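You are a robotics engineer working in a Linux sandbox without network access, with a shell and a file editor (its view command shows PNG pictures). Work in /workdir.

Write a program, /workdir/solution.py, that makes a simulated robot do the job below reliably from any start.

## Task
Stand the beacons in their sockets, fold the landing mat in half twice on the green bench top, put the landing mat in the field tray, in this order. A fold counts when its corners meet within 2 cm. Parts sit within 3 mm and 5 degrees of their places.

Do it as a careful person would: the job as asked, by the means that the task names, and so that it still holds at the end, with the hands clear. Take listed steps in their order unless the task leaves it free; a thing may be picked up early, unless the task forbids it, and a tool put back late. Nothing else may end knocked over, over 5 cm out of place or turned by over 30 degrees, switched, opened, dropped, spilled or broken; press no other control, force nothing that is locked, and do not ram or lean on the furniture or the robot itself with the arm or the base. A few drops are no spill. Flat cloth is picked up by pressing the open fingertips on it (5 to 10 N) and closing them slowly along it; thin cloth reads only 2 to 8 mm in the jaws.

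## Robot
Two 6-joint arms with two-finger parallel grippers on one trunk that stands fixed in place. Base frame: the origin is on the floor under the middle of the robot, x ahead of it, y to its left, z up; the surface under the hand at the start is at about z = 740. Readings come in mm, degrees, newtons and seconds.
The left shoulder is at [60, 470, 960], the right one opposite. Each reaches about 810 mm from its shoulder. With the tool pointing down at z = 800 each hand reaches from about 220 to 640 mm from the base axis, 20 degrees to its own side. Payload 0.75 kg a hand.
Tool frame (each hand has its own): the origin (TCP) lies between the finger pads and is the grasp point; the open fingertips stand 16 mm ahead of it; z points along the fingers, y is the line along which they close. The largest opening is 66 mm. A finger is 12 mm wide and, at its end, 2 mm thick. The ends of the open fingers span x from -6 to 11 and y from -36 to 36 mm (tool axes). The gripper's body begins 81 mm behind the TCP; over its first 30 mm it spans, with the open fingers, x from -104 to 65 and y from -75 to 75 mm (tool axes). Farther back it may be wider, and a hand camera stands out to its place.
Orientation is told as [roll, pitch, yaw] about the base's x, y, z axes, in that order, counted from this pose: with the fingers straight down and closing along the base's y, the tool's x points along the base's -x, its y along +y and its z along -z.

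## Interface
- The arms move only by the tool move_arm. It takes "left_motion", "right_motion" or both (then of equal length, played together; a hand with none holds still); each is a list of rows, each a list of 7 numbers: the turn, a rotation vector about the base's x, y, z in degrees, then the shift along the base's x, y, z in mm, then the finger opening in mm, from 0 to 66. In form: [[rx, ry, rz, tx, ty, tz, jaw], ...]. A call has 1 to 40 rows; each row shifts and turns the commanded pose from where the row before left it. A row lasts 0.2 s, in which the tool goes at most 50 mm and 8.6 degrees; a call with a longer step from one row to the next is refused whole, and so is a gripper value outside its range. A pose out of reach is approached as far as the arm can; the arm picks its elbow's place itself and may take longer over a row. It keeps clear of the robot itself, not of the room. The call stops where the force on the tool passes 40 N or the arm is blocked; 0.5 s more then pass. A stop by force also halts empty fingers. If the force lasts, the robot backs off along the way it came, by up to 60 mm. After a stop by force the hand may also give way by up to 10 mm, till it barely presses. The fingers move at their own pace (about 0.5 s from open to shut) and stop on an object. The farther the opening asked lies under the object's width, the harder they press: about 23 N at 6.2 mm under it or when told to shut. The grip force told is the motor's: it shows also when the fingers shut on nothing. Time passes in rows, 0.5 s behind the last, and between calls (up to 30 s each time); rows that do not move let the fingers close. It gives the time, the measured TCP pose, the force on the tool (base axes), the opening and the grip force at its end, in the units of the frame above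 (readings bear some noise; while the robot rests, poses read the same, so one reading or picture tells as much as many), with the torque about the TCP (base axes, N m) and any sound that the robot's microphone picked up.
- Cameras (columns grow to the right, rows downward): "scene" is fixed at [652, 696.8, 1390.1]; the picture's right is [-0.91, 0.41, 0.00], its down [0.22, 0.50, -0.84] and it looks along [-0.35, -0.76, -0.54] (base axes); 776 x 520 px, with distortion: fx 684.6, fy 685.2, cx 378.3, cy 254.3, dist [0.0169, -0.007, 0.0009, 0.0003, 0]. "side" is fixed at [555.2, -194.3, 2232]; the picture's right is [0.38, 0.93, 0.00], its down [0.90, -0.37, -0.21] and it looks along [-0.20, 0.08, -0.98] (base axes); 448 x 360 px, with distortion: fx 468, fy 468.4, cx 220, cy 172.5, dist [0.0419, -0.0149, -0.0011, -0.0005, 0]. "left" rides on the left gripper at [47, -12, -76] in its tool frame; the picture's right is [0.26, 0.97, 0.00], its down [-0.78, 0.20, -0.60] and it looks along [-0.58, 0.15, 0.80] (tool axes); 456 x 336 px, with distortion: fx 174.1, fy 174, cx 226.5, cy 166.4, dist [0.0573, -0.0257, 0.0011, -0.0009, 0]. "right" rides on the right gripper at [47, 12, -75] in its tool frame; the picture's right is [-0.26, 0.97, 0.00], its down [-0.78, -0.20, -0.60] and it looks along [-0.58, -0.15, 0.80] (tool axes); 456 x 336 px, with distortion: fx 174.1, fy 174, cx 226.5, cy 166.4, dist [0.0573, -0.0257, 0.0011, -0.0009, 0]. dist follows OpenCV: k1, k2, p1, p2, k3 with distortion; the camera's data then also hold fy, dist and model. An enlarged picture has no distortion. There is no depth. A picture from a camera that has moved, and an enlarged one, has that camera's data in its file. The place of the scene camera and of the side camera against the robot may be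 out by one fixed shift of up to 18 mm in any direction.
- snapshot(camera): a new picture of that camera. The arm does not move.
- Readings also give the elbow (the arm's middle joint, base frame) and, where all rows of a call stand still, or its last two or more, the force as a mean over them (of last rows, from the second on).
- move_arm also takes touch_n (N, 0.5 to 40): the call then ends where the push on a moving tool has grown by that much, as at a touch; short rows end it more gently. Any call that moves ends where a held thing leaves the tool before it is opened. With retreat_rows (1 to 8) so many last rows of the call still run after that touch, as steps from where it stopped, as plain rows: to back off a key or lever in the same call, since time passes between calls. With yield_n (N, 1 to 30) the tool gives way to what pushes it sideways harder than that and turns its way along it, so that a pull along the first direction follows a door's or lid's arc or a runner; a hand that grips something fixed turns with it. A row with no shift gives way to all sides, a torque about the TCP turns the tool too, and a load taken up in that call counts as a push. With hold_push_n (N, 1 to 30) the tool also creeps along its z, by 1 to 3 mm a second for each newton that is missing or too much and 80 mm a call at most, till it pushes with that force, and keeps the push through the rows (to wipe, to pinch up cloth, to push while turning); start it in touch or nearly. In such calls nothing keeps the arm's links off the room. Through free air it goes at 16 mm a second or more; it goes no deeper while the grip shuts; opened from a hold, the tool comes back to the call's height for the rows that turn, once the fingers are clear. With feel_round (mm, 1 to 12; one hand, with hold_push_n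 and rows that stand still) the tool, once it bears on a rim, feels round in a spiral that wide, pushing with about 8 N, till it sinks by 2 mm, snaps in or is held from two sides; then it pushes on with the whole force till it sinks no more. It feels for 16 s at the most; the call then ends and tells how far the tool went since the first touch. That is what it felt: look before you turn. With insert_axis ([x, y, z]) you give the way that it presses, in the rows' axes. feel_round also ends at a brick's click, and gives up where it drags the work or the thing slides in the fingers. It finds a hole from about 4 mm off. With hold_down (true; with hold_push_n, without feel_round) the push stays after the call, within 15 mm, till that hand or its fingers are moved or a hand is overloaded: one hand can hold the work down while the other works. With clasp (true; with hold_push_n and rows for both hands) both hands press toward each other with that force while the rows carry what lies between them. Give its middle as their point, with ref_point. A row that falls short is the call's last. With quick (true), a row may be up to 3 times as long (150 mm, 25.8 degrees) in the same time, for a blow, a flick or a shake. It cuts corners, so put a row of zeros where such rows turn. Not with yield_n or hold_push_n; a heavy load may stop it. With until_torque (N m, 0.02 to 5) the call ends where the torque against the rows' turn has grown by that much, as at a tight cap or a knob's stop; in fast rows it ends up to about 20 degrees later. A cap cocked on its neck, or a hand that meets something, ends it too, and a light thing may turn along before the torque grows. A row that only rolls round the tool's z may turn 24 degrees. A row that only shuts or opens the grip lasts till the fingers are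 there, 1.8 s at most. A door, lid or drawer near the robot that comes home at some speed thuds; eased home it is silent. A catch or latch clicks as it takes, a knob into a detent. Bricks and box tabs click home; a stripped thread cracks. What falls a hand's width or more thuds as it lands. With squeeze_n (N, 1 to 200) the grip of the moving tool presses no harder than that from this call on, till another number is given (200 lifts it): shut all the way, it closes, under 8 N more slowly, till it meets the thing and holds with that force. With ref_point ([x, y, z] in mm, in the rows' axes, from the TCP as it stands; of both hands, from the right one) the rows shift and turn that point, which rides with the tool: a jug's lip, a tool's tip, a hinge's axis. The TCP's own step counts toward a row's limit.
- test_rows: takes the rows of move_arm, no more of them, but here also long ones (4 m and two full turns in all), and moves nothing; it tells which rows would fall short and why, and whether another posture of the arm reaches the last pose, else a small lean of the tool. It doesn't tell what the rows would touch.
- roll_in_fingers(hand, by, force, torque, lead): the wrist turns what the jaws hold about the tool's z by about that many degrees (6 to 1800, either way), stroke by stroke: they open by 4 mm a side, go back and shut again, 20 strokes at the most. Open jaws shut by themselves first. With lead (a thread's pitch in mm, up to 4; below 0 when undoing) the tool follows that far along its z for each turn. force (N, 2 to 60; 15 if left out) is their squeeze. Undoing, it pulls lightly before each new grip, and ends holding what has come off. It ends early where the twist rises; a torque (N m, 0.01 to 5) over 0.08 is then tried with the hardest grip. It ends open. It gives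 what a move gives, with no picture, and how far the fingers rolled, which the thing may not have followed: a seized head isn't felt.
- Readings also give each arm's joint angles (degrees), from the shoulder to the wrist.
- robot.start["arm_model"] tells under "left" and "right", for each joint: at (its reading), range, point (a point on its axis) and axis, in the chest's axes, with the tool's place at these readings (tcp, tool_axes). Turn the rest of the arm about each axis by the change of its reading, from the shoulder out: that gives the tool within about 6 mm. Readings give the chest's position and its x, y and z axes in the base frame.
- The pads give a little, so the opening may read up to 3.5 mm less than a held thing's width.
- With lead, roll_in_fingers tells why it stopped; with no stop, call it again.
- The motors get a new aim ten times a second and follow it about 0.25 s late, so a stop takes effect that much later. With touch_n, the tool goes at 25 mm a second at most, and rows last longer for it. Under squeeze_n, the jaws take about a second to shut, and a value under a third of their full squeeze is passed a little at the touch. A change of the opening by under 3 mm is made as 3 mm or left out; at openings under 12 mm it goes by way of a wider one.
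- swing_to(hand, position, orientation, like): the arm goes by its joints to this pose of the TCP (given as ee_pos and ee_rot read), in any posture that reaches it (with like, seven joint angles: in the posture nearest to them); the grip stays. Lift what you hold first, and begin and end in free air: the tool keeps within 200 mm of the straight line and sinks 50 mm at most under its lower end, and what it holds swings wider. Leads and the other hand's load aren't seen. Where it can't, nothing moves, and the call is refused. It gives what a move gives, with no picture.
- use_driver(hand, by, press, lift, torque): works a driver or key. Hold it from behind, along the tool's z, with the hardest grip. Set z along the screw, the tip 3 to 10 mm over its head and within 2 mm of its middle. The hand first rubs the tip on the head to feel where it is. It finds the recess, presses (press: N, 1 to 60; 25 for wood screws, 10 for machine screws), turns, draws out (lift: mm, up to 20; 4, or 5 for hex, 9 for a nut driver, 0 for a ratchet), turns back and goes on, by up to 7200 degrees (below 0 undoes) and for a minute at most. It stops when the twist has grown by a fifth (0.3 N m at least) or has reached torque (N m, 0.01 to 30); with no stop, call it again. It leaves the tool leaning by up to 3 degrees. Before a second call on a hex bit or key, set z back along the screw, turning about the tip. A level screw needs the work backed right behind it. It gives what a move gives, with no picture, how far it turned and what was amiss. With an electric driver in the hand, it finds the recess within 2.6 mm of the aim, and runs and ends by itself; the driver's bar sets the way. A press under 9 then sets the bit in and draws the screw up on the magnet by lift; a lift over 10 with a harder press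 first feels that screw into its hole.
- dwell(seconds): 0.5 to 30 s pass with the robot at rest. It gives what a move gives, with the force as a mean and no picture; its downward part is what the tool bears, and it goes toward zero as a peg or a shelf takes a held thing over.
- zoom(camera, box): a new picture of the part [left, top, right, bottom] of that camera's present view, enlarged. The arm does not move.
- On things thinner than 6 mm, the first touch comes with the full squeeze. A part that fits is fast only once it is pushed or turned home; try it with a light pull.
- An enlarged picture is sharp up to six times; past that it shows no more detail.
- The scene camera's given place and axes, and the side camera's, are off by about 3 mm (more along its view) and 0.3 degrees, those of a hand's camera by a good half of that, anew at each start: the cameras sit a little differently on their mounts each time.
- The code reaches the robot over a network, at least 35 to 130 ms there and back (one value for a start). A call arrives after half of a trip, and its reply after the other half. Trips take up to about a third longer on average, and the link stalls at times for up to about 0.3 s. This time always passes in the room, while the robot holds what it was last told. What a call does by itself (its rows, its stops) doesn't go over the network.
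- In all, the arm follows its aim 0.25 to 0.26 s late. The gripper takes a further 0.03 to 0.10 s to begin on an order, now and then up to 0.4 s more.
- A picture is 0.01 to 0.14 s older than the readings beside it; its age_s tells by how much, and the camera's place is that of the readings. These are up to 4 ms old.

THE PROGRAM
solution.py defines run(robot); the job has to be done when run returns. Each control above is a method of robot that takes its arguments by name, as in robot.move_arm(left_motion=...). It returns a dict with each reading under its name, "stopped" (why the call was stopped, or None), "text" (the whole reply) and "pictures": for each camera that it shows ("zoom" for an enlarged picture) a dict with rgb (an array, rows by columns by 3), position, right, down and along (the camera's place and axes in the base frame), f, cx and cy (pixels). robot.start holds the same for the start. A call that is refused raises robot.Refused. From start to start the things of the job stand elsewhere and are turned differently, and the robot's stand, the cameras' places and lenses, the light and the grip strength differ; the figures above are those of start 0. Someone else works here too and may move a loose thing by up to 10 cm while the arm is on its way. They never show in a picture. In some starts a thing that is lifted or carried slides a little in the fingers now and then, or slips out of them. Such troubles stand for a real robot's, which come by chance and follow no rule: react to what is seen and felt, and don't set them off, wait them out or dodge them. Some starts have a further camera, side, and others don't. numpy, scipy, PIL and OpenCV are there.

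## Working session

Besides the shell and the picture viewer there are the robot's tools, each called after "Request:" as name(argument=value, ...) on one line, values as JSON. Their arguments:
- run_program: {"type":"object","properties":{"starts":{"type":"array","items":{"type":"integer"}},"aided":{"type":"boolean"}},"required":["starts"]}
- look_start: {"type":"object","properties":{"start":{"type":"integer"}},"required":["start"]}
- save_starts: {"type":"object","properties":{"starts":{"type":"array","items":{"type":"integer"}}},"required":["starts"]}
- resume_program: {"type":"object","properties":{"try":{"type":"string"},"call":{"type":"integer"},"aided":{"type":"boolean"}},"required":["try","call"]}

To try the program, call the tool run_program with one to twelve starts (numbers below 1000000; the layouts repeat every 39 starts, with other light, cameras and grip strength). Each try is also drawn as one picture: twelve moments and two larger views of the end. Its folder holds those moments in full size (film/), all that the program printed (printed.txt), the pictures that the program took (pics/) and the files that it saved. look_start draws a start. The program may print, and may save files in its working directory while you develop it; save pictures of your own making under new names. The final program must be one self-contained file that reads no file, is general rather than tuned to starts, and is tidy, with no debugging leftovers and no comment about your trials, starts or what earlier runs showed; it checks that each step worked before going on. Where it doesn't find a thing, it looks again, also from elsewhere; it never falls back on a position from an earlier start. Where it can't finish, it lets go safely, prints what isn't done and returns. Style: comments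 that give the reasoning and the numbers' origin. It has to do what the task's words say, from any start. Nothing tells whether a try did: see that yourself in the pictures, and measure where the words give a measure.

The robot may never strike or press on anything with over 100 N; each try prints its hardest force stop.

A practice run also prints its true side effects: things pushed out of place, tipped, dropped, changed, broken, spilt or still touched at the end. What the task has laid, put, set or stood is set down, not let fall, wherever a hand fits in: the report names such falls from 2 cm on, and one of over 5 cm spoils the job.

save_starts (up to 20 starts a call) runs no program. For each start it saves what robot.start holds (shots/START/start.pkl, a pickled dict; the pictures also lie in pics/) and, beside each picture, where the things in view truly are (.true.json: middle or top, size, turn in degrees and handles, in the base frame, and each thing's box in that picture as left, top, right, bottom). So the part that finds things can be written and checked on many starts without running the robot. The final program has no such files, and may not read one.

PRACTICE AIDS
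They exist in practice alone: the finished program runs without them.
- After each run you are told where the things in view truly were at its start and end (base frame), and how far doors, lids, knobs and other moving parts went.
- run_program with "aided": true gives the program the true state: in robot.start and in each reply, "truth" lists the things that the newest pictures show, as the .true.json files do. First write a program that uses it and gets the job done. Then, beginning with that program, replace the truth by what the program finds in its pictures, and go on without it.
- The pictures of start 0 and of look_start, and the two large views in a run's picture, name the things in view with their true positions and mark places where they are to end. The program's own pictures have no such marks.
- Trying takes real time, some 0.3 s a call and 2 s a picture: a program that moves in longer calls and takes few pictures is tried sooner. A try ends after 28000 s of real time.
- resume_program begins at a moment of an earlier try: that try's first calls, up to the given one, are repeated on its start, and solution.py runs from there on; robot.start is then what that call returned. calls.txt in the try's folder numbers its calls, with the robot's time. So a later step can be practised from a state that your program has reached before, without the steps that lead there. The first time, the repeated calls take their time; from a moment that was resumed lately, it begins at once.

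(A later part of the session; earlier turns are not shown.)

View /workdir/view/a.png

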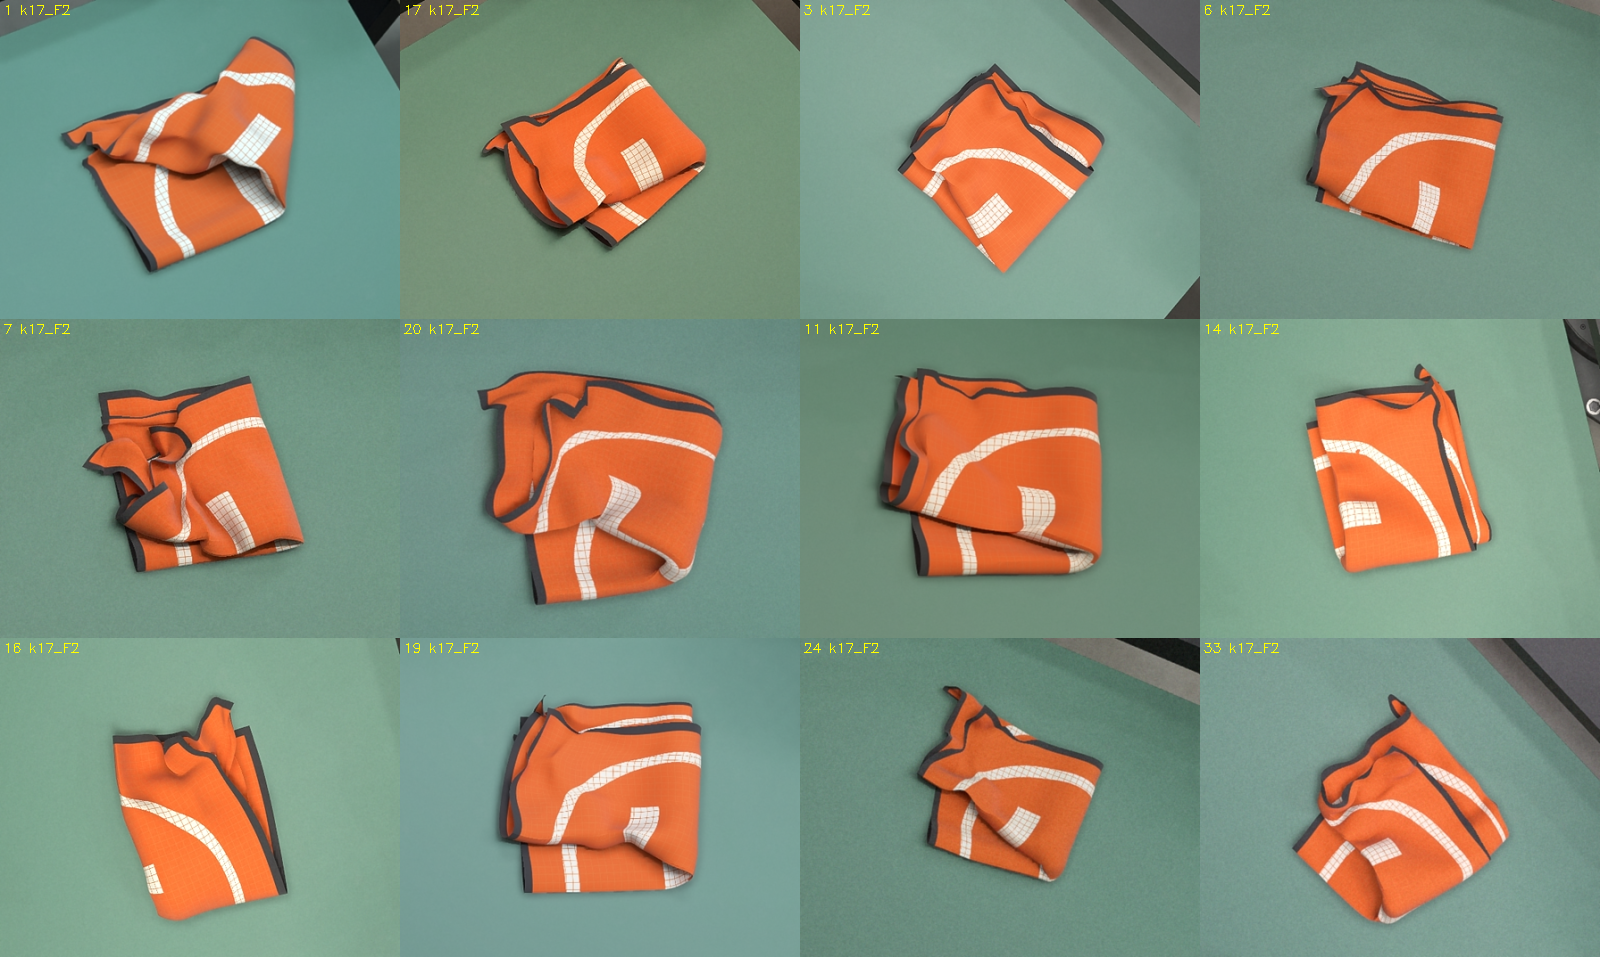

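```bash
cd /workdir; cp src/60_fold.py dev/old_60_040.py; for r in 028 037; do for d in runs/${r}_start*; do echo "== $d"; grep -E "^(  DOWN|  SHUT|SQ|T[0-9]|G[0-9]|F2=|IN=|Q[0-9])" $d/log.txt | cut -c1-175 | head -16; done; done | head -170
```

```text
== runs/028_start1
  DOWN [[1, 316, 10], [3, -33, 0], [9, -30, 0], [4, 319, 0]] tips [417, -221, 0] spread 352
  SHUT 1.8 [[16, 287, 11], [-1, -5, 0], [6, -4, 0], [14, 294, 0]] tips [417, -220, 0] spread 299
F2= [[37, 9, 3], [43, 16, 5], [-107, -38, 19], [26, 12, 0]] at [411, 0] spread 160 flat 159 open 0.17
== runs/028_start11
  DOWN [[14, 314, 0], [8, -29, 2], [13, -35, 0], [-1, 311, 0]] tips [429, -204, 0] spread 349
  SHUT 1.9 [[24, 285, 1], [1, -10, 7], [8, -2, 0], [6, 283, 0]] tips [431, -203, 0] spread 296
F2= [[5, -17, 2], [-1, 17, 5], [5, 29, 0], [-8, -29, 0]] at [434, 48] spread 60 flat 60 open 0.17
  DOWN [[7, -23, 0], [3, 11, 1], [8, 24, 0], [-6, -35, 0]] tips [433, 52, 0] spread 61
  SHUT 11 [[11, -3, 0], [-2, -3, 1], [5, 8, 0], [-2, -16, 0]] tips [433, 49, 0] spread 25
  DOWN [[10, 13, 0], [1, 14, 1], [10, 22, 0], [-2, -1, 0]] tips [429, 40, 0] spread 26
  SHUT 11 [[7, 0, 0], [-3, 1, 1], [3, 4, 0], [-1, 2, 0]] tips [429, 38, 0] spread 10
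IN= [[-1, -24, 7], [1, 35, 22], [9, 16, 18], [-10, -28, 4]] at [505, -459] spread 66 flat 64 open 0.17
== runs/028_start14
  DOWN [[20, 308, 14], [-4, -35, 1], [17, -40, 0], [27, 307, 0]] tips [385, -220, 0] spread 348
  SHUT 2.2 [[34, 276, 14], [-6, -2, 0], [16, 1, 0], [38, 273, 0]] tips [386, -216, 0] spread 282
F2= [[2, -27, 13], [-15, 25, 4], [13, 32, 0], [0, -30, 0]] at [413, 18] spread 62 flat 62 open 0.16
  DOWN [[-5, -33, 6], [-18, 17, 3], [6, 24, 0], [-10, -34, 0]] tips [422, 21, 0] spread 60
  SHUT 12 [[-8, -34, 10], [-23, 3, 4], [4, 8, 0], [-11, -36, 0]] tips [424, 23, 0] spread 47
  DOWN [[-2, -21, 0], [-21, 22, 3], [7, 26, 0], [-8, -22, 0]] tips [419, 8, 0] spread 50
  SHUT 13 [[2, -5, 0], [-20, 17, 8], [0, 7, 0], [-4, -6, 0]] tips [419, 5, 0] spread 32
IN= [[12, -17, 5], [-28, 41, 19], [13, 6, 17], [4, -30, 4]] at [473, -473] spread 78 flat 77 open 0.18
== runs/028_start16
  DOWN [[-3, 320, 13], [10, -14, 27], [20, -28, 0], [-8, 324, 0]] tips [410, -221, 0] spread 353
  SHUT 2.1 [[18, 284, 11], [9, -3, 28], [13, 0, 0], [9, 288, 0]] tips [411, -215, 1] spread 292
F2= [[8, -34, 11], [-5, 20, 21], [-3, 39, 0], [0, -25, 0]] at [419, 23] spread 75 flat 74 open 0.17
  DOWN [[8, -45, 11], [-4, 7, 6], [-2, 35, 0], [0, -36, 0]] tips [419, 33, 0] spread 82
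  SHUT 12 [[7, -47, 11], [-3, -6, 0], [-1, 28, 0], [-2, -38, 0]] tips [420, 32, 0] spread 76
  DOWN [[5, -47, 11], [-1, 0, 5], [0, 27, 0], [-4, -37, 0]] tips [422, 31, 0] spread 74
  SHUT 12 [[2, -53, 11], [2, -6, 9], [2, 10, 0], [-6, -43, 0]] tips [423, 33, 0] spread 64
IN= [[5, 2, 4], [13, 17, 19], [7, 11, 5], [-24, -29, 4]] at [475, -404] spread 61 flat 59 open 0.13
== runs/028_start17
  DOWN [[6, 308, 7], [13, -43, 1], [13, -43, 0], [15, 313, 0]] tips [402, -199, 0] spread 356
  SHUT 3.3 [[19, 278, 11], [10, -35, 5], [10, -17, 0], [25, 281, 0]] tips [403, -196, 0] spread 316
F2= [[44, 10, 13], [21, 10, 6], [-83, -35, 19], [18, 14, 0]] at [410, 32] spread 135 flat 135 open 0.17
== runs/028_start19
  DOWN [[37, 321, 7], [10, -25, 2], [11, -31, 0], [23, 320, 0]] tips [406, -220, 0] spread 353
  SHUT 1.8 [[43, 290, 7], [1, -7, 6], [9, -7, 0], [28, 290, 0]] tips [407, -218, 0] spread 301
F2= [[53, -12, 4], [33, 31, 7], [-116, -11, 15], [31, -9, 0]] at [407, 50] spread 169 flat 169 open 0.19
== runs/028_start20
  DOWN [[17, 316, 5], [-4, -20, 13], [6, -29, 0], [17, 317, 0]] tips [397, -213, 0] spread 346
  SHUT 1.9 [[34, 277, 4], [-3, -3, 22], [5, -2, 2], [31, 278, 0]] tips [398, -209, 0] spread 283
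F2= [[2, -22, 5], [-5, 18, 14], [2, 35, 1], [0, -30, 0]] at [415, 61] spread 65 flat 65 open 0.18
  DOWN [[1, -33, 5], [-5, 14, 12], [2, 30, 1], [-3, -39, 0]] tips [419, 67, 0] spread 69
  SHUT 13 [[-1, -21, 4], [-6, -1, 12], [2, 15, 1], [-2, -29, 0]] tips [419, 67, 0] spread 44
  DOWN [[0, -12, 2], [-7, 11, 12], [1, 27, 1], [0, -21, 0]] tips [419, 59, 0] spread 48
  SHUT 11 [[3, -2, 3], [-2, 1, 13], [2, 6, 0], [-1, -7, 0]] tips [419, 59, 0] spread 15
IN= [[-45, 21, 6], [-4, 35, 16], [24, 20, 9], [26, -75, 4]] at [453, -438] spread 119 flat 119 open 0.15
== runs/028_start24
  DOWN [[31, 313, 5], [7, -41, 8], [3, -41, 0], [18, 315, 0]] tips [397, -208, 0] spread 356
  SHUT 2.1 [[39, 280, 4], [4, -16, 1], [0, -6, 0], [25, 281, 0]] tips [399, -204, 0] spread 298
F2= [[9, -35, 6], [-2, 27, 2], [0, 39, 10], [-8, -31, 0]] at [422, 60] spread 76 flat 76 open 0.17
  DOWN [[6, -45, 5], [-2, 17, 0], [-1, 33, 3], [-12, -43, 0]] tips [426, 71, 0] spread 78
  SHUT 11 [[5, -49, 5], [0, 1, 0], [1, 16, 3], [-13, -46, 0]] tips [428, 73, 1] spread 65
  DOWN [[10, -39, 5], [6, 13, 0], [5, 29, 1], [-8, -39, 0]] tips [424, 67, 0] spread 69
  SHUT 11 [[8, -41, 6], [3, -1, 0], [2, 14, 1], [-11, -41, 0]] tips [426, 70, 0] spread 57
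IN= [[2, -13, 7], [6, 13, 6], [1, 24, 6], [-9, -25, 4]] at [491, -456] spread 50 flat 50 open 0.14
== runs/028_start3
  DOWN [[18, 316, 10], [0, -26, 8], [-5, -26, 0], [11, 325, 1]] tips [432, -223, 0] spread 351
  SHUT 1.8 [[28, 282, 9], [-4, 3, 7], [-8, 3, 2], [21, 285, 0]] tips [434, -216, 0] spread 284
F2= [[8, -15, 1], [-4, 14, 14], [-3, 15, 6], [0, -15, 0]] at [451, 42] spread 34 flat 32 open 0.17
  DOWN [[2, -3, 1], [0, 6, 13], [-4, 28, 1], [-4, -4, 0]] tips [456, 30, 0] spread 32
  SHUT 11 [[1, -1, 1], [2, 2, 9], [1, 12, 1], [-6, -3, 0]] tips [457, 29, 0] spread 17
  DOWN [[12, 9, 2], [11, 6, 9], [15, 21, 1], [6, 6, 0]] tips [441, 26, 0] spread 18
  SHUT 24 [[14, 1, 0], [7, -2, 5], [9, 9, 1], [5, 6, 0]] tips [440, 23, 0] spread 12
IN= [[7, -14, 6], [8, 37, 18], [-2, 23, 10], [-14, -46, 4]] at [498, -464] spread 86 flat 85 open 0.17
== runs/028_start33
  DOWN [[18, 320, 9], [3, -26, 12], [5, -28, 0], [9, 324, 0]] tips [414, -226, 0] spread 352
  SHUT 1.9 [[30, 281, 9], [-4, -2, 16], [0, -1, 1], [21, 283, 0]] tips [416, -220, 1] spread 287
F2= [[12, -33, 9], [-6, 30, 31], [-4, 41, 19], [-1, -37, 0]] at [435, 53] spread 80 flat 78 open 0.18
== runs/028_start6
  DOWN [[7, 313, 10], [5, -33, 1], [11, -28, 0], [20, 318, 2]] tips [362, -222, 0] spread 352
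  SHUT 2.2 [[16, 285, 11], [4, -5, 1], [9, -3, 0], [27, 288, 1]] tips [363, -220, 0] spread 294
F2= [[7, 23, 2], [9, 9, 5], [-36, -53, 12], [21, 21, 0]] at [372, 24] spread 94 flat 94 open 0.15
== runs/028_start7
  DOWN [[16, 312, 6], [9, -39, 4], [9, -42, 0], [23, 302, 0]] tips [396, -210, 0] spread 354
  SHUT 1.9 [[31, 279, 6], [8, -16, 1], [5, -6, 0], [35, 268, 0]] tips [397, -207, 0] spread 296
F2= [[36, 33, 0], [32, 9, 1], [-95, -61, 25], [28, 18, 0]] at [402, 13] spread 163 flat 161 open 0.16
== runs/037_start1
F2= [[37, 32, 11], [13, -4, 7], [-38, -17, 11], [-13, -10, 11]] at [310, -5] spread 90 flat 90 open 0.23
== runs/037_start11
F2= [[-17, -1, 10], [47, -21, 0], [-14, 22, 0], [-17, -1, 2]] at [310, -4] spread 74 flat 74 open 0.19
IN= [[-21, -24, 9], [45, 15, 4], [-10, 18, 5], [-14, -10, 4]] at [364, -432] spread 77 flat 77 open 0.17
  DOWN right [1.0, -0.0] 36 off [3, 0] tilt 0.3 T -0.03 [[-21, 5, 4], [46, 43, 4], [-10, 44, 14], [-15, 18, 5]] tips [366, -459, 4] spread 77
  SHUT 0.0 [[-20, 9, 9], [30, 43, 4], [-26, 42, 14], [-29, 16, 5]] tips [369, -459, 4] spread 65
Q0 [[343, -451, 12], [396, -416, 4], [337, -416, 11], [334, -446, 6]] tips [[234, 627, 289], [370, -459, 119]] far 30 open 0.17
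Q0= [[-10, -19, 12], [44, 16, 4], [-15, 16, 11], [-19, -14, 6]] at [352, -433] spread 69 flat 69 open 0.17
  DOWN right [1.0, -0.0] 36 off [4, 1] tilt 0.6 T -0.10 [[-12, 1, 10], [39, 34, 4], [-17, 33, 13], [-21, 4, 5]] tips [358, -451, 8] spread 67
  SHUT 1.7 [[4, 4, 13], [22, 33, 4], [-29, 29, 16], [-27, -3, 6]] tips [362, -451, 8] spread 61
Q1 [[353, -443, 17], [381, -416, 4], [325, -422, 13], [330, -455, 6]] tips [[234, 626, 289], [359, -451, 118]] far 34 open 0.17
Q1= [[6, -9, 17], [34, 18, 4], [-22, 12, 13], [-17, -21, 6]] at [347, -434] spread 64 flat 64 open 0.17
  DOWN right [1.0, -0.0] 36 off [4, -1] tilt 0.6 T -0.25 [[5, -1, 11], [33, 23, 4], [-21, 15, 13], [-15, -16, 4]] tips [349, -440, 7] spread 62
  SHUT 1.7 [[2, -4, 13], [20, 23, 4], [-20, 5, 10], [-2, -16, 4]] tips [351, -439, 7] spread 44
Q2 [[339, -440, 16], [365, -416, 4], [326, -429, 14], [339, -453, 5]] tips [[234, 626, 290], [351, -439, 118]] far 28 open 0.16
Q2= [[-3, -5, 16], [23, 18, 4], [-16, 5, 14], [-3, -18, 5]] at [342, -435] spread 45 flat 45 open 0.16
== runs/037_start14
F2= [[-48, 2, 2], [-26, -46, 0], [36, 20, 1], [39, 24, 0]] at [330, -3] spread 96 flat 96 open 0.2
== runs/037_start16
F2= [[-14, -3, 11], [30, -2, 13], [6, 15, 7], [-23, -9, 0]] at [305, 1] spread 55 flat 53 open 0.17
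IN= [[-43, -50, 9], [25, -2, 19], [31, 45, 4], [-13, 8, 6]] at [355, -398] spread 120 flat 120 open 0.17
  DOWN right [-0.0, -1.0] 24 off [3, 1] tilt -0.3 T 0.01 [[-79, -71, 4], [-5, -31, 9], [-6, 15, 4], [-48, -20, 11]] tips [393, -366, 4] spread 113
  SHUT 0.0 [[-84, -62, 5], [-5, -14, 5], [-5, 5, 5], [-49, -9, 4]] tips [392, -367, 4] spread 104
Q0 [[307, -429, 5], [384, -382, 7], [386, -360, 6], [340, -376, 6]] tips [[236, 616, 326], [393, -366, 117]] far 48 open 0.17
Q0= [[-47, -42, 5], [30, 5, 7], [32, 27, 6], [-14, 11, 6]] at [355, -387] spread 104 flat 104 open 0.17
  DOWN right [1.0, -0.0] 24 off [4, 0] tilt 0.7 T -0.10 [[-19, 3, 8], [60, 50, 7], [62, 72, 5], [14, 57, 9]] tips [325, -433, 4] spread 107
  SHUT 1.0 [[8, 10, 5], [57, 52, 6], [55, 73, 6], [3, 57, 7]] tips [327, -433, 4] spread 79
Q1 [[323, -424, 17], [384, -379, 6], [381, -359, 6], [328, -376, 9]] tips [[236, 616, 326], [321, -434, 111]] far 55 open 0.17
Q1= [[-31, -39, 17], [30, 5, 6], [27, 25, 6], [-26, 8, 9]] at [354, -385] spread 87 flat 87 open 0.17
  DOWN right [-0.0, -1.0] 24 off [1, 0] tilt -0.1 T -0.19 [[-65, -49, 17], [0, -6, 4], [-5, 15, 5], [-58, -2, 6]] tips [386, -374, 4] spread 89
  SHUT 0.0 [[-65, -36, 16], [0, 0, 4], [-5, 18, 7], [-54, 10, 5]] tips [387, -375, 4] spread 81
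Q2 [[319, -415, 17], [383, -373, 5], [377, -356, 6], [327, -367, 8]] tips [[236, 616, 326], [384, -376, 111]] far 51 open 0.17
Q2= [[-33, -37, 17], [32, 5, 5], [26, 22, 6], [-24, 11, 8]] at [352, -378] spread 83 flat 82 open 0.17
== runs/037_start17
F2= [[-71, -6, 0], [-7, -13, 7], [36, 3, 15], [41, 16, 4]] at [339, 2] spread 114 flat 114 open 0.19
== runs/037_start19
F2= [[2, 28, 0], [-16, -33, 0], [11, -3, 9], [3, 9, 0]] at [329, -14] spread 64 flat 64 open 0.15
IN= [[0, 22, 4], [-6, -12, 5], [6, -11, 7], [1, 0, 4]] at [379, -428] spread 35 flat 35 open 0.14
  DOWN right [-0.0, -1.0] 24 off [1, 0] tilt -0.1 T -0.17 [[-6, 16, 4], [-11, -19, 4], [0, -18, 4], [-4, -5, 4]] tips [385, -420, 7] spread 35
  SHUT 1.6 [[-4, 27, 4], [-11, -8, 4], [0, -8, 4], [-4, 4, 4]] tips [386, -420, 7] spread 36
Q0 [[380, -395, 4], [371, -430, 5], [383, -430, 6], [379, -417, 5]] tips [[238, 616, 332], [382, -421, 117]] far 13 open 0.13
Q0= [[2, 23, 4], [-7, -12, 5], [5, -12, 6], [1, 1, 5]] at [379, -418] spread 36 flat 36 open 0.13
  DOWN right [-0.0, -1.0] 24 off [2, 0] tilt -0.0 T -0.16 [[-2, 16, 4], [-13, -21, 4], [-1, -21, 4], [-4, -7, 4]] tips [386, -409, 7] spread 39
  SHUT 1.6 [[4, 24, 8], [-13, -10, 4], [-1, -10, 4], [-4, 4, 4]] tips [388, -409, 7] spread 37
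Q1 [[387, -384, 4], [372, -420, 4], [383, -420, 5], [381, -407, 4]] tips [[238, 616, 332], [384, -409, 117]] far 13 open 0.13
Q1= [[6, 24, 4], [-9, -12, 4], [2, -12, 5], [0, 1, 4]] at [381, -407] spread 39 flat 39 open 0.13
  DOWN right [-0.0, -1.0] 24 off [2, 0] tilt -0.3 T -0.13 [[0, 14, 4], [-19, -22, 4], [-7, -21, 4], [-8, -8, 4]] tips [393, -397, 6] spread 41
  SHUT 1.0 [[3, 22, 8], [-18, -12, 4], [-6, -11, 4], [-8, 2, 4]] tips [394, -398, 6] spread 40
Q2 [[391, -373, 4], [371, -409, 5], [383, -409, 5], [382, -399, 4]] tips [[238, 616, 332], [392, -396, 117]] far 10 open 0.14
Q2= [[9, 25, 4], [-11, -12, 5], [1, -12, 5], [0, -2, 4]] at [382, -397] spread 41 flat 41 open 0.14
== runs/037_start20
F2= [[-27, 19, 4], [-32, -28, 11], [12, 11, 4], [48, -2, 36]] at [347, 7] spread 88 flat 84 open 0.17
== runs/037_start24
F2= [[-13, 27, 14], [26, -57, 0], [-8, -1, 3], [-5, 30, 9]] at [305, -31] spread 94 flat 93 open 0.18
== runs/037_start3
F2= [[-77, -10, 3], [-61, -48, 0], [65, -10, 0], [74, 67, 43]] at [359, -2] spread 183 flat 178 open 0.22
== runs/037_start33
== runs/037_start6
F2= [[-78, -24, 0], [20, -45, 4], [35, 46, 0], [23, 24, 7]] at [343, -21] spread 132 flat 132 open 0.18
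== runs/037_start7
F2= [[55, 45, 2], [-19, -11, 15], [-79, -66, 0], [43, 31, 6]] at [349, -10] spread 174 flat 174 open 0.22
```

```bash
cd /workdir && for r in 030 036; do for d in runs/${r}_start*; do echo "== $d $(grep -E '^VAR' $d/log.txt)"; grep -E "^(FOLD1|F2=|IN=|GAVE)" $d/log.txt | cut -c1-150; done; done; sed -n '/def fold_again/,/def squeeze/p' dev/old_60_030.py; sed -n '/def squeeze/,/into the tray/p' dev/old_60_028.py;  cat dev/e20.py
```

```text
== runs/030_start1 VAR inset 13.0 low 9 jaws2 66.0 second (11, 14, 40) over 58
GAVE UP the beacons would not go into their sockets
== runs/030_start11 VAR inset 9.0 low 9 jaws2 66.0 second (11, 14, 40) over 44
FOLD1 err [1, -5, 1] [-5, 6, 13] open 0.47
F2= [[5, -4, 1], [-6, 10, 9], [-7, -3, 15], [7, -3, 0]] at [420, 68] spread 21 flat 18 open 0.2
IN= [[-6, 11, 4], [2, 16, 9], [18, -16, 18], [-15, -10, 4]] at [440, -378] spread 39 flat 36 open 0.16
== runs/030_start14 VAR inset 9.0 low 4 jaws2 66.0 second (6, 22, 54) over 44
FOLD1 err [17, -7, 0] [15, 15, 8] open 0.46
F2= [[16, 14, 0], [-3, 12, 16], [-16, -36, 2], [4, 10, 0]] at [381, 72] spread 59 flat 59 open 0.2
IN= [[-6, 25, 4], [10, 3, 18], [-2, -37, 9], [-2, 9, 4]] at [427, -446] spread 62 flat 62 open 0.17
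== runs/030_start16 VAR inset 9.0 low 9 jaws2 66.0 second (9, 3, 0) over 58
FOLD1 err [-5, -10, 4] [20, 8, 11] open 0.42
F2= [[21, 6, 4], [6, 50, 5], [-39, -74, 25], [13, 17, 0]] at [367, 45] spread 133 flat 132 open 0.21
GAVE UP fold 2
== runs/030_start17 VAR inset 13.0 low 4 jaws2 66.0 second (6, 22, 54) over 58
FOLD1 err [-1, -1, 1] [13, 15, 11] open 0.44
F2= [[1, -1, 2], [8, 15, 1], [-9, -5, 15], [-1, -8, 0]] at [419, 99] spread 30 flat 26 open 0.19
IN= [[-25, 7, 6], [20, 14, 13], [10, -15, 16], [-4, -6, 4]] at [477, -422] spread 46 flat 46 open 0.15
== runs/030_start19 VAR inset 9.0 low 4 jaws2 56.0 second (11, 14, 40) over 58
FOLD1 err [-2, -8, 3] [12, 9, 2] open 0.47
F2= [[-8, -14, 1], [5, 30, 4], [4, 2, 8], [0, -19, 0]] at [433, 88] spread 50 flat 49 open 0.22
IN= [[-26, -1, 6], [-10, 44, 5], [39, -18, 7], [-3, -26, 4]] at [460, -393] spread 79 flat 79 open 0.21
== runs/030_start20 VAR inset 13.0 low 4 jaws2 56.0 second (9, 3, 0) over 58
FOLD1 err [-7, -5, 11] [-18, 0, 6] open 0.46
F2= [[4, -6, 1], [-16, 6, 16], [3, 7, 11], [9, -6, 0]] at [429, 85] spread 32 flat 28 open 0.22
IN= [[-8, -4, 4], [-10, 9, 17], [9, 5, 13], [9, -11, 4]] at [492, -452] spread 31 flat 28 open 0.2
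== runs/030_start24 VAR inset 9.0 low 9 jaws2 56.0 second (6, 22, 54) over 44
FOLD1 err [-2, -4, 7] [-17, 4, 1] open 0.45
F2= [[-8, 25, 0], [-5, -33, 20], [7, -14, 5], [6, 22, 0]] at [405, 72] spread 62 flat 59 open 0.18
IN= [[-15, 19, 5], [8, -22, 39], [17, -18, 6], [-9, 21, 4]] at [479, -416] spread 59 flat 50 open 0.16
== runs/030_start3 VAR inset 13.0 low 9 jaws2 66.0 second (9, 3, 0) over 44
FOLD1 err [3, -4, 6] [9, 12, 6] open 0.45
F2= [[8, -13, 1], [-8, 27, 9], [-7, 2, 15], [8, -15, 0]] at [433, 93] spread 46 flat 45 open 0.21
IN= [[-21, 5, 4], [19, 11, 4], [20, -9, 16], [-18, -7, 4]] at [467, -422] spread 44 flat 42 open 0.17
== runs/030_start33 VAR inset 9.0 low 4 jaws2 56.0 second (9, 3, 0) over 44
FOLD1 err [2, -13, 4] [22, 6, 5] open 0.39
F2= [[11, -19, 5], [-14, 40, 0], [-12, -11, 6], [16, -10, 0]] at [358, 105] spread 64 flat 64 open 0.21
IN= [[12, -10, 9], [-32, 35, 10], [10, -11, 8], [9, -14, 4]] at [448, -393] spread 64 flat 64 open 0.19
== runs/030_start6 VAR inset 13.0 low 4 jaws2 56.0 second (11, 14, 40) over 44
FOLD1 err [-2, -9, 2] [-5, 0, 1] open 0.43
F2= [[-26, 13, 0], [14, -8, 4], [28, -15, 9], [-15, 10, 0]] at [401, 72] spread 61 flat 60 open 0.2
IN= [[-25, 5, 5], [8, -1, 8], [29, -14, 15], [-12, 10, 4]] at [473, -417] spread 59 flat 58 open 0.17
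== runs/030_start7 VAR inset 13.0 low 9 jaws2 56.0 second (6, 22, 54) over 58
FOLD1 err [-2, -11, 7] [0, 16, 5] open 0.45
F2= [[2, -2, 1], [-10, 1, 3], [3, 1, 8], [6, 1, 0]] at [423, 61] spread 16 flat 16 open 0.19
IN= [[4, -2, 5], [-9, 0, 5], [5, -4, 15], [-1, 7, 4]] at [494, -408] spread 18 flat 15 open 0.18
== runs/036_start1 VAR tilt 40 open2 12 over 44
FOLD1 err [3, 0, 0] [14, 2, 11] open 0.45
F2= [[-2, 5, 1], [24, 23, 7], [-13, -18, 15], [-9, -10, 0]] at [488, 94] spread 56 flat 55 open 0.21
IN= [[-19, 22, 4], [-5, 33, 22], [15, -20, 27], [8, -35, 4]] at [443, -371] spread 72 flat 70 open 0.19
== runs/036_start11 VAR tilt 40 open2 20 over 60
FOLD1 err [-4, 5, 3] [-2, 2, 11] open 0.48
F2= [[2, -18, 1], [-8, 31, 13], [3, 14, 13], [3, -27, 0]] at [501, 77] spread 60 flat 59 open 0.22
IN= [[1, -13, 5], [-15, 30, 17], [8, 9, 15], [7, -25, 4]] at [472, -412] spread 61 flat 59 open 0.21
== runs/036_start14 VAR tilt 0 open2 20 over 60
FOLD1 err [-15, 1, 0] [-5, 9, 7] open 0.45
F2= [[-8, 15, 1], [-1, -10, 9], [10, -14, 6], [-2, 8, 0]] at [443, 35] spread 35 flat 34 open 0.17
IN= [[-23, 6, 4], [-7, 24, 16], [26, -2, 4], [5, -27, 4]] at [451, -446] spread 54 flat 52 open 0.2
== runs/036_start16 VAR tilt 40 open2 12 over 60
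FOLD1 err [20, -2, 0] [2, 10, 15] open 0.41
GAVE UP the mat could not be pinched
== runs/036_start17 VAR tilt 0 open2 12 over 44
FOLD1 err [15, -5, 3] [1, -4, 9] open 0.45
F2= [[-3, -11, 1], [9, 19, 17], [11, 1, 12], [-17, -9, 0]] at [468, 72] spread 41 flat 38 open 0.2
IN= [[-24, -7, 5], [11, 22, 19], [23, -1, 7], [-11, -15, 4]] at [462, -421] spread 47 flat 47 open 0.18
== runs/036_start19 VAR tilt 0 open2 12 over 60
FOLD1 err [9, 2, 0] [-4, -3, 9] open 0.44
F2= [[0, -3, 0], [1, 17, 22], [12, -8, 11], [-12, -7, 0]] at [480, 106] spread 35 flat 27 open 0.22
IN= [[-43, 22, 4], [-17, 34, 23], [54, -35, 10], [7, -21, 4]] at [440, -396] spread 113 flat 113 open 0.2
== runs/036_start20 VAR tilt 0 open2 12 over 44
FOLD1 err [22, -10, 6] [9, 1, 11] open 0.45
F2= [[17, 8, 4], [22, 14, 13], [-24, -46, 2], [-16, 24, 0]] at [492, 73] spread 76 flat 76 open 0.21
IN= [[-26, 30, 8], [-25, 33, 14], [25, -44, 6], [26, -19, 4]] at [398, -417] spread 92 flat 92 open 0.19
== runs/036_start24 VAR tilt 40 open2 20 over 60
FOLD1 err [2, -3, 1] [3, 2, 11] open 0.45
F2= [[-7, -1, 0], [4, 25, 3], [3, -13, 6], [0, -10, 0]] at [490, 82] spread 38 flat 38 open 0.21
IN= [[-18, 15, 4], [-26, 38, 7], [35, -37, 11], [8, -17, 4]] at [444, -390] spread 97 flat 97 open 0.19
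== runs/036_start3 VAR tilt 40 open2 20 over 44
FOLD1 err [11, 0, 7] [10, 4, 0] open 0.45
F2= [[26, 30, 1], [63, 26, 14], [-109, -74, 27], [21, 19, 0]] at [442, 90] spread 199 flat 199 open 0.2
GAVE UP fold 2
== runs/036_start33 VAR tilt 0 open2 20 over 60
FOLD1 err [-11, -7, 2] [29, 0, 4] open 0.41
F2= [[25, 0, 2], [19, 6, 15], [-4, -17, 3], [-39, 11, 0]] at [498, 107] spread 65 flat 65 open 0.22
IN= [[5, 14, 4], [19, 5, 18], [4, -20, 12], [-27, 2, 5]] at [466, -398] spread 48 flat 46 open 0.19
== runs/036_start6 VAR tilt 0 open2 20 over 44
FOLD1 err [19, -4, 0] [-6, -3, 5] open 0.44
F2= [[5, -1, 0], [4, 4, 10], [6, -11, 6], [-16, 8, 0]] at [498, 67] spread 29 flat 28 open 0.19
IN= [[-12, 32, 4], [-8, 15, 14], [30, -37, 21], [-10, -10, 4]] at [467, -382] spread 83 flat 81 open 0.17
== runs/036_start7 VAR tilt 40 open2 12 over 44
FOLD1 err [1, -7, 4] [-16, -1, 7] open 0.43
GAVE UP the mat could not be pinched
    def fold_again(self, strip):
        """The right hand cannot reach the strip's left end, so the strip is first drawn to the right."""
        rig = self.rig
        holds = self.end_holds(strip)
        rig.go({side: hold.pose(130).shifted([0, 110 * OUTWARD[side], 0]) for side, hold in holds.items()}, step=48.0)
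        DEV['down'] = True  #DEV
        holds = self.pincher.take(holds)
        DEV['down'] = False; brief(rig, 'EASED', 'right')  #DEV
        hold, grip = holds["right"], rig.tips("right")[:2]
        offsets = {"left": 0.985 * (rig.tips("left")[:2] - grip), "right": 0.0}

        def both(point, height):
            return {side: reaching(side, at_height(point + offsets[side], BENCH + height),
                                   tool_axes(heading_of(hold.along), holds[side].lean), sideways=True) for side in SIDES}

        drawn = grip - (grip[1] + 168) * hold.inward
        self.move([both((grip + drawn) / 2, 60), both(drawn, 120)], step=20.0)
        dev_state(rig, 'DRAWN', hands=['right'])  #DEV
        targets = {"right": (drawn + 215 * hold.inward - hold.inset * hold.along, hold.inward + hold.along)}
        self.fold_over(targets, MAT - 8 - hold.bite,
                       lambda back, height: both(targets["right"][0] + hold.inset * hold.along - back * hold.inward, height))

    def squeeze(self, tip, inward, by, floor=BENCH, sides=SIDES):
    def squeeze(self, side, tip, inward, by, floor=BENCH):
        """With the outer finger on a corner that stands out, close the fingers by `by`."""
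        rig, jaws = self.rig, 46.0
        ahead = way(heading_of(tip - SHOULDER[side][:2]))
        along = left_of(inward) * np.sign(left_of(inward) @ ahead)
        hold = Hold(tip + (jaws / 2 + 3) * inward, along, inward, 0.0, jaws=jaws, floor=floor, on_edge=False).within_reach(side)
        self.pincher.level(self.pincher.come_down({side: hold}))
        brief(rig, 'DOWN', side)  #DEV
        rest = max(jaws - by, 12.0)
        rig.play({side: [(np.zeros(3), np.zeros(3), jaw) for jaw in (*np.arange(jaws - 4, rest, -4), rest, rest, rest)]},
                 hold_push_n=PUSH, insert_axis=DOWN)
        brief(rig, 'SHUT %.0f' % rig.opening(side), side)  #DEV
        rig.rise([side], 70, 20.0)
        self.room.forget_mat()

    # ---- into the tray
STARTS = [1, 17, 3, 6, 7, 20, 11, 14, 16, 19, 24, 33]
def run(robot):
    try: job(robot)
    except Trouble as t: say('GAVE UP', t); print('GAVE UP', t)
def job(robot):
    n = STARTS.index(which(robot)); DEV['quiet'] = True
    DEV['beyond'] = dict(left=-5, right=9); DEV['sjaws'] = 36.0
    DEV['jaws2'], DEV['outside2'] = ((54.0, -8.0), (66.0, -8.0), (66.0, 3.0))[n % 3]; DEV['back2'] = n // 3 % 2 == 0
    DEV['flop2'] = 0; DEV['jig'] = (50, 65)[n // 6]
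    say('VAR', DEV['jaws2'], DEV['outside2'], 'back' if DEV['back2'] else 'plain', DEV['jig'])
    rig = Rig(robot); room = Room(rig); room.survey(); set_frame(room, room.look_at_mat())
    Beacons(rig, room).run(); say('BEACONS done', rig.readings['clock'])
    f = Folding(rig, room)
    f.fold_once()
    strip = f.look((180, -300), (560, 200)); t = own(); dev_state(rig, 'F1', (250, -250), (470, 130))
    say('FOLD1 err', rnd(t[0] - t[3]), rnd(t[1] - t[2]), 'open', opened())
    f.fold_again(strip)
    def look(tag, low=(190, -200), high=(540, 220)):
        packet = f.look(low, high); c = own()[:, :2].mean(0) - 40; dev_state(rig, tag, c - 100, c + 100); report(tag + '='); return packet
    packet = look('F2'); say('F2 rel tips', rnd(own() - [*DEV['tips']['right'][:2], 0]))
    if spread(own()) > 80: raise Trouble('fold 2')
    for k in range(2):
        t = own()[:, :2]
        if spread(own()) <= 18: break
        i, j = max(itertools.permutations(range(4), 2), key=lambda p: norm(t[p[0]] - t[p[1]]) + 0.01 * (t[p[0]] - t[p[1]]).sum())
        u = unit(t[j] - t[i]); say('S', i, j, rnd(t[i]), rnd(u, 2))
        f.squeeze('left', t[i] - 3 * way(45) - 3 * u, u, 1.3 * norm(t[i] - t[j])); packet = look('S%d' % k)
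    f.stow(packet); c = room.tray.middle; look('IN', c - 140, c + 140)
    f.square_up(own()[:, :2].mean(0)); look('JIG', c - 140, c + 140); room.look_at_tray()
```

```bash
cd /workdir && sed -n '/def fold_again/,/def squeeze/p' dev/old_60_036.py; sed -n '1,14p' dev/old_60_036.py; python3 dev/kv.py 4 400 0 $(ls runs/030_start*/k*_F2.pkl)
```

```text
    def fold_again(self, strip):
        """The right hand cannot reach the strip's left end, so the strip is first drawn to the right."""
        rig = self.rig
        holds = self.end_holds(strip)
        rig.go({side: hold.pose(130).shifted([0, 110 * OUTWARD[side], 0]) for side, hold in holds.items()}, step=48.0)
        DEV['down'] = True  #DEV
        holds = self.pincher.take(holds)
        DEV['down'] = False; brief(rig, 'EASED', 'right')  #DEV
        hold, grip = holds["right"], rig.tips("right")[:2]
        width = (grip - rig.tips("left")[:2]) @ hold.along
        offsets = {"left": -0.985 * width * hold.along, "right": 0.0}

        def both(point, height, tilt=0.0):
            tilts = {"left": 0.0, "right": tilt}
            return {side: reaching(side, at_height(point + offsets[side], BENCH + height),
                                   turn(-tilts[side] * hold.axis) @ tool_axes(heading_of(hold.along), holds[side].lean),
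                                   sideways=True) for side in SIDES}

        drawn = grip - (grip[1] + 165) * hold.inward
        self.move([both((grip + drawn) / 2, 55), both(drawn, 100)], step=20.0)
        dev_state(rig, 'DRAWN', hands=['right'])  #DEV
        targets = {"right": (drawn + 235 * hold.inward - hold.inset * hold.along, hold.inward + hold.along)}

        def over(back, height):
            return both(targets["right"][0] + (hold.inset + 7) * hold.along - back * hold.inward, height,
                        DEV['tilt'] * np.clip(1.2 - back / 160, 0, 1))

        self.fold_over(targets, MAT - 8 - hold.bite, over)
        self.lower(over, -4, DEV['low2'])
        self.wipe(DEV['open2'], at_height(-DEV['wipe2'][0] * hold.inward, DEV['wipe2'][1]))

    def squeeze(self, tip, inward, by, floor=BENCH, sides=SIDES):


# ---------------------------------------------------------------- steps 2 and 3: the mat

FAR_EDGE = 478.0       # x of the spread mat's far edge: the crease then lies clear of the robot's stand
MIDLINE = 72.0         # y of the first fold: both hands can then reach the strip's right end


class Folding:
    """Spreads the mat, folds it twice and takes it to the tray. The mat lies rumpled, with a
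    corner turned over, so it is first hung up by its near edge and laid down flat."""

    def __init__(self, rig, room):
        self.rig, self.room = rig, room
```

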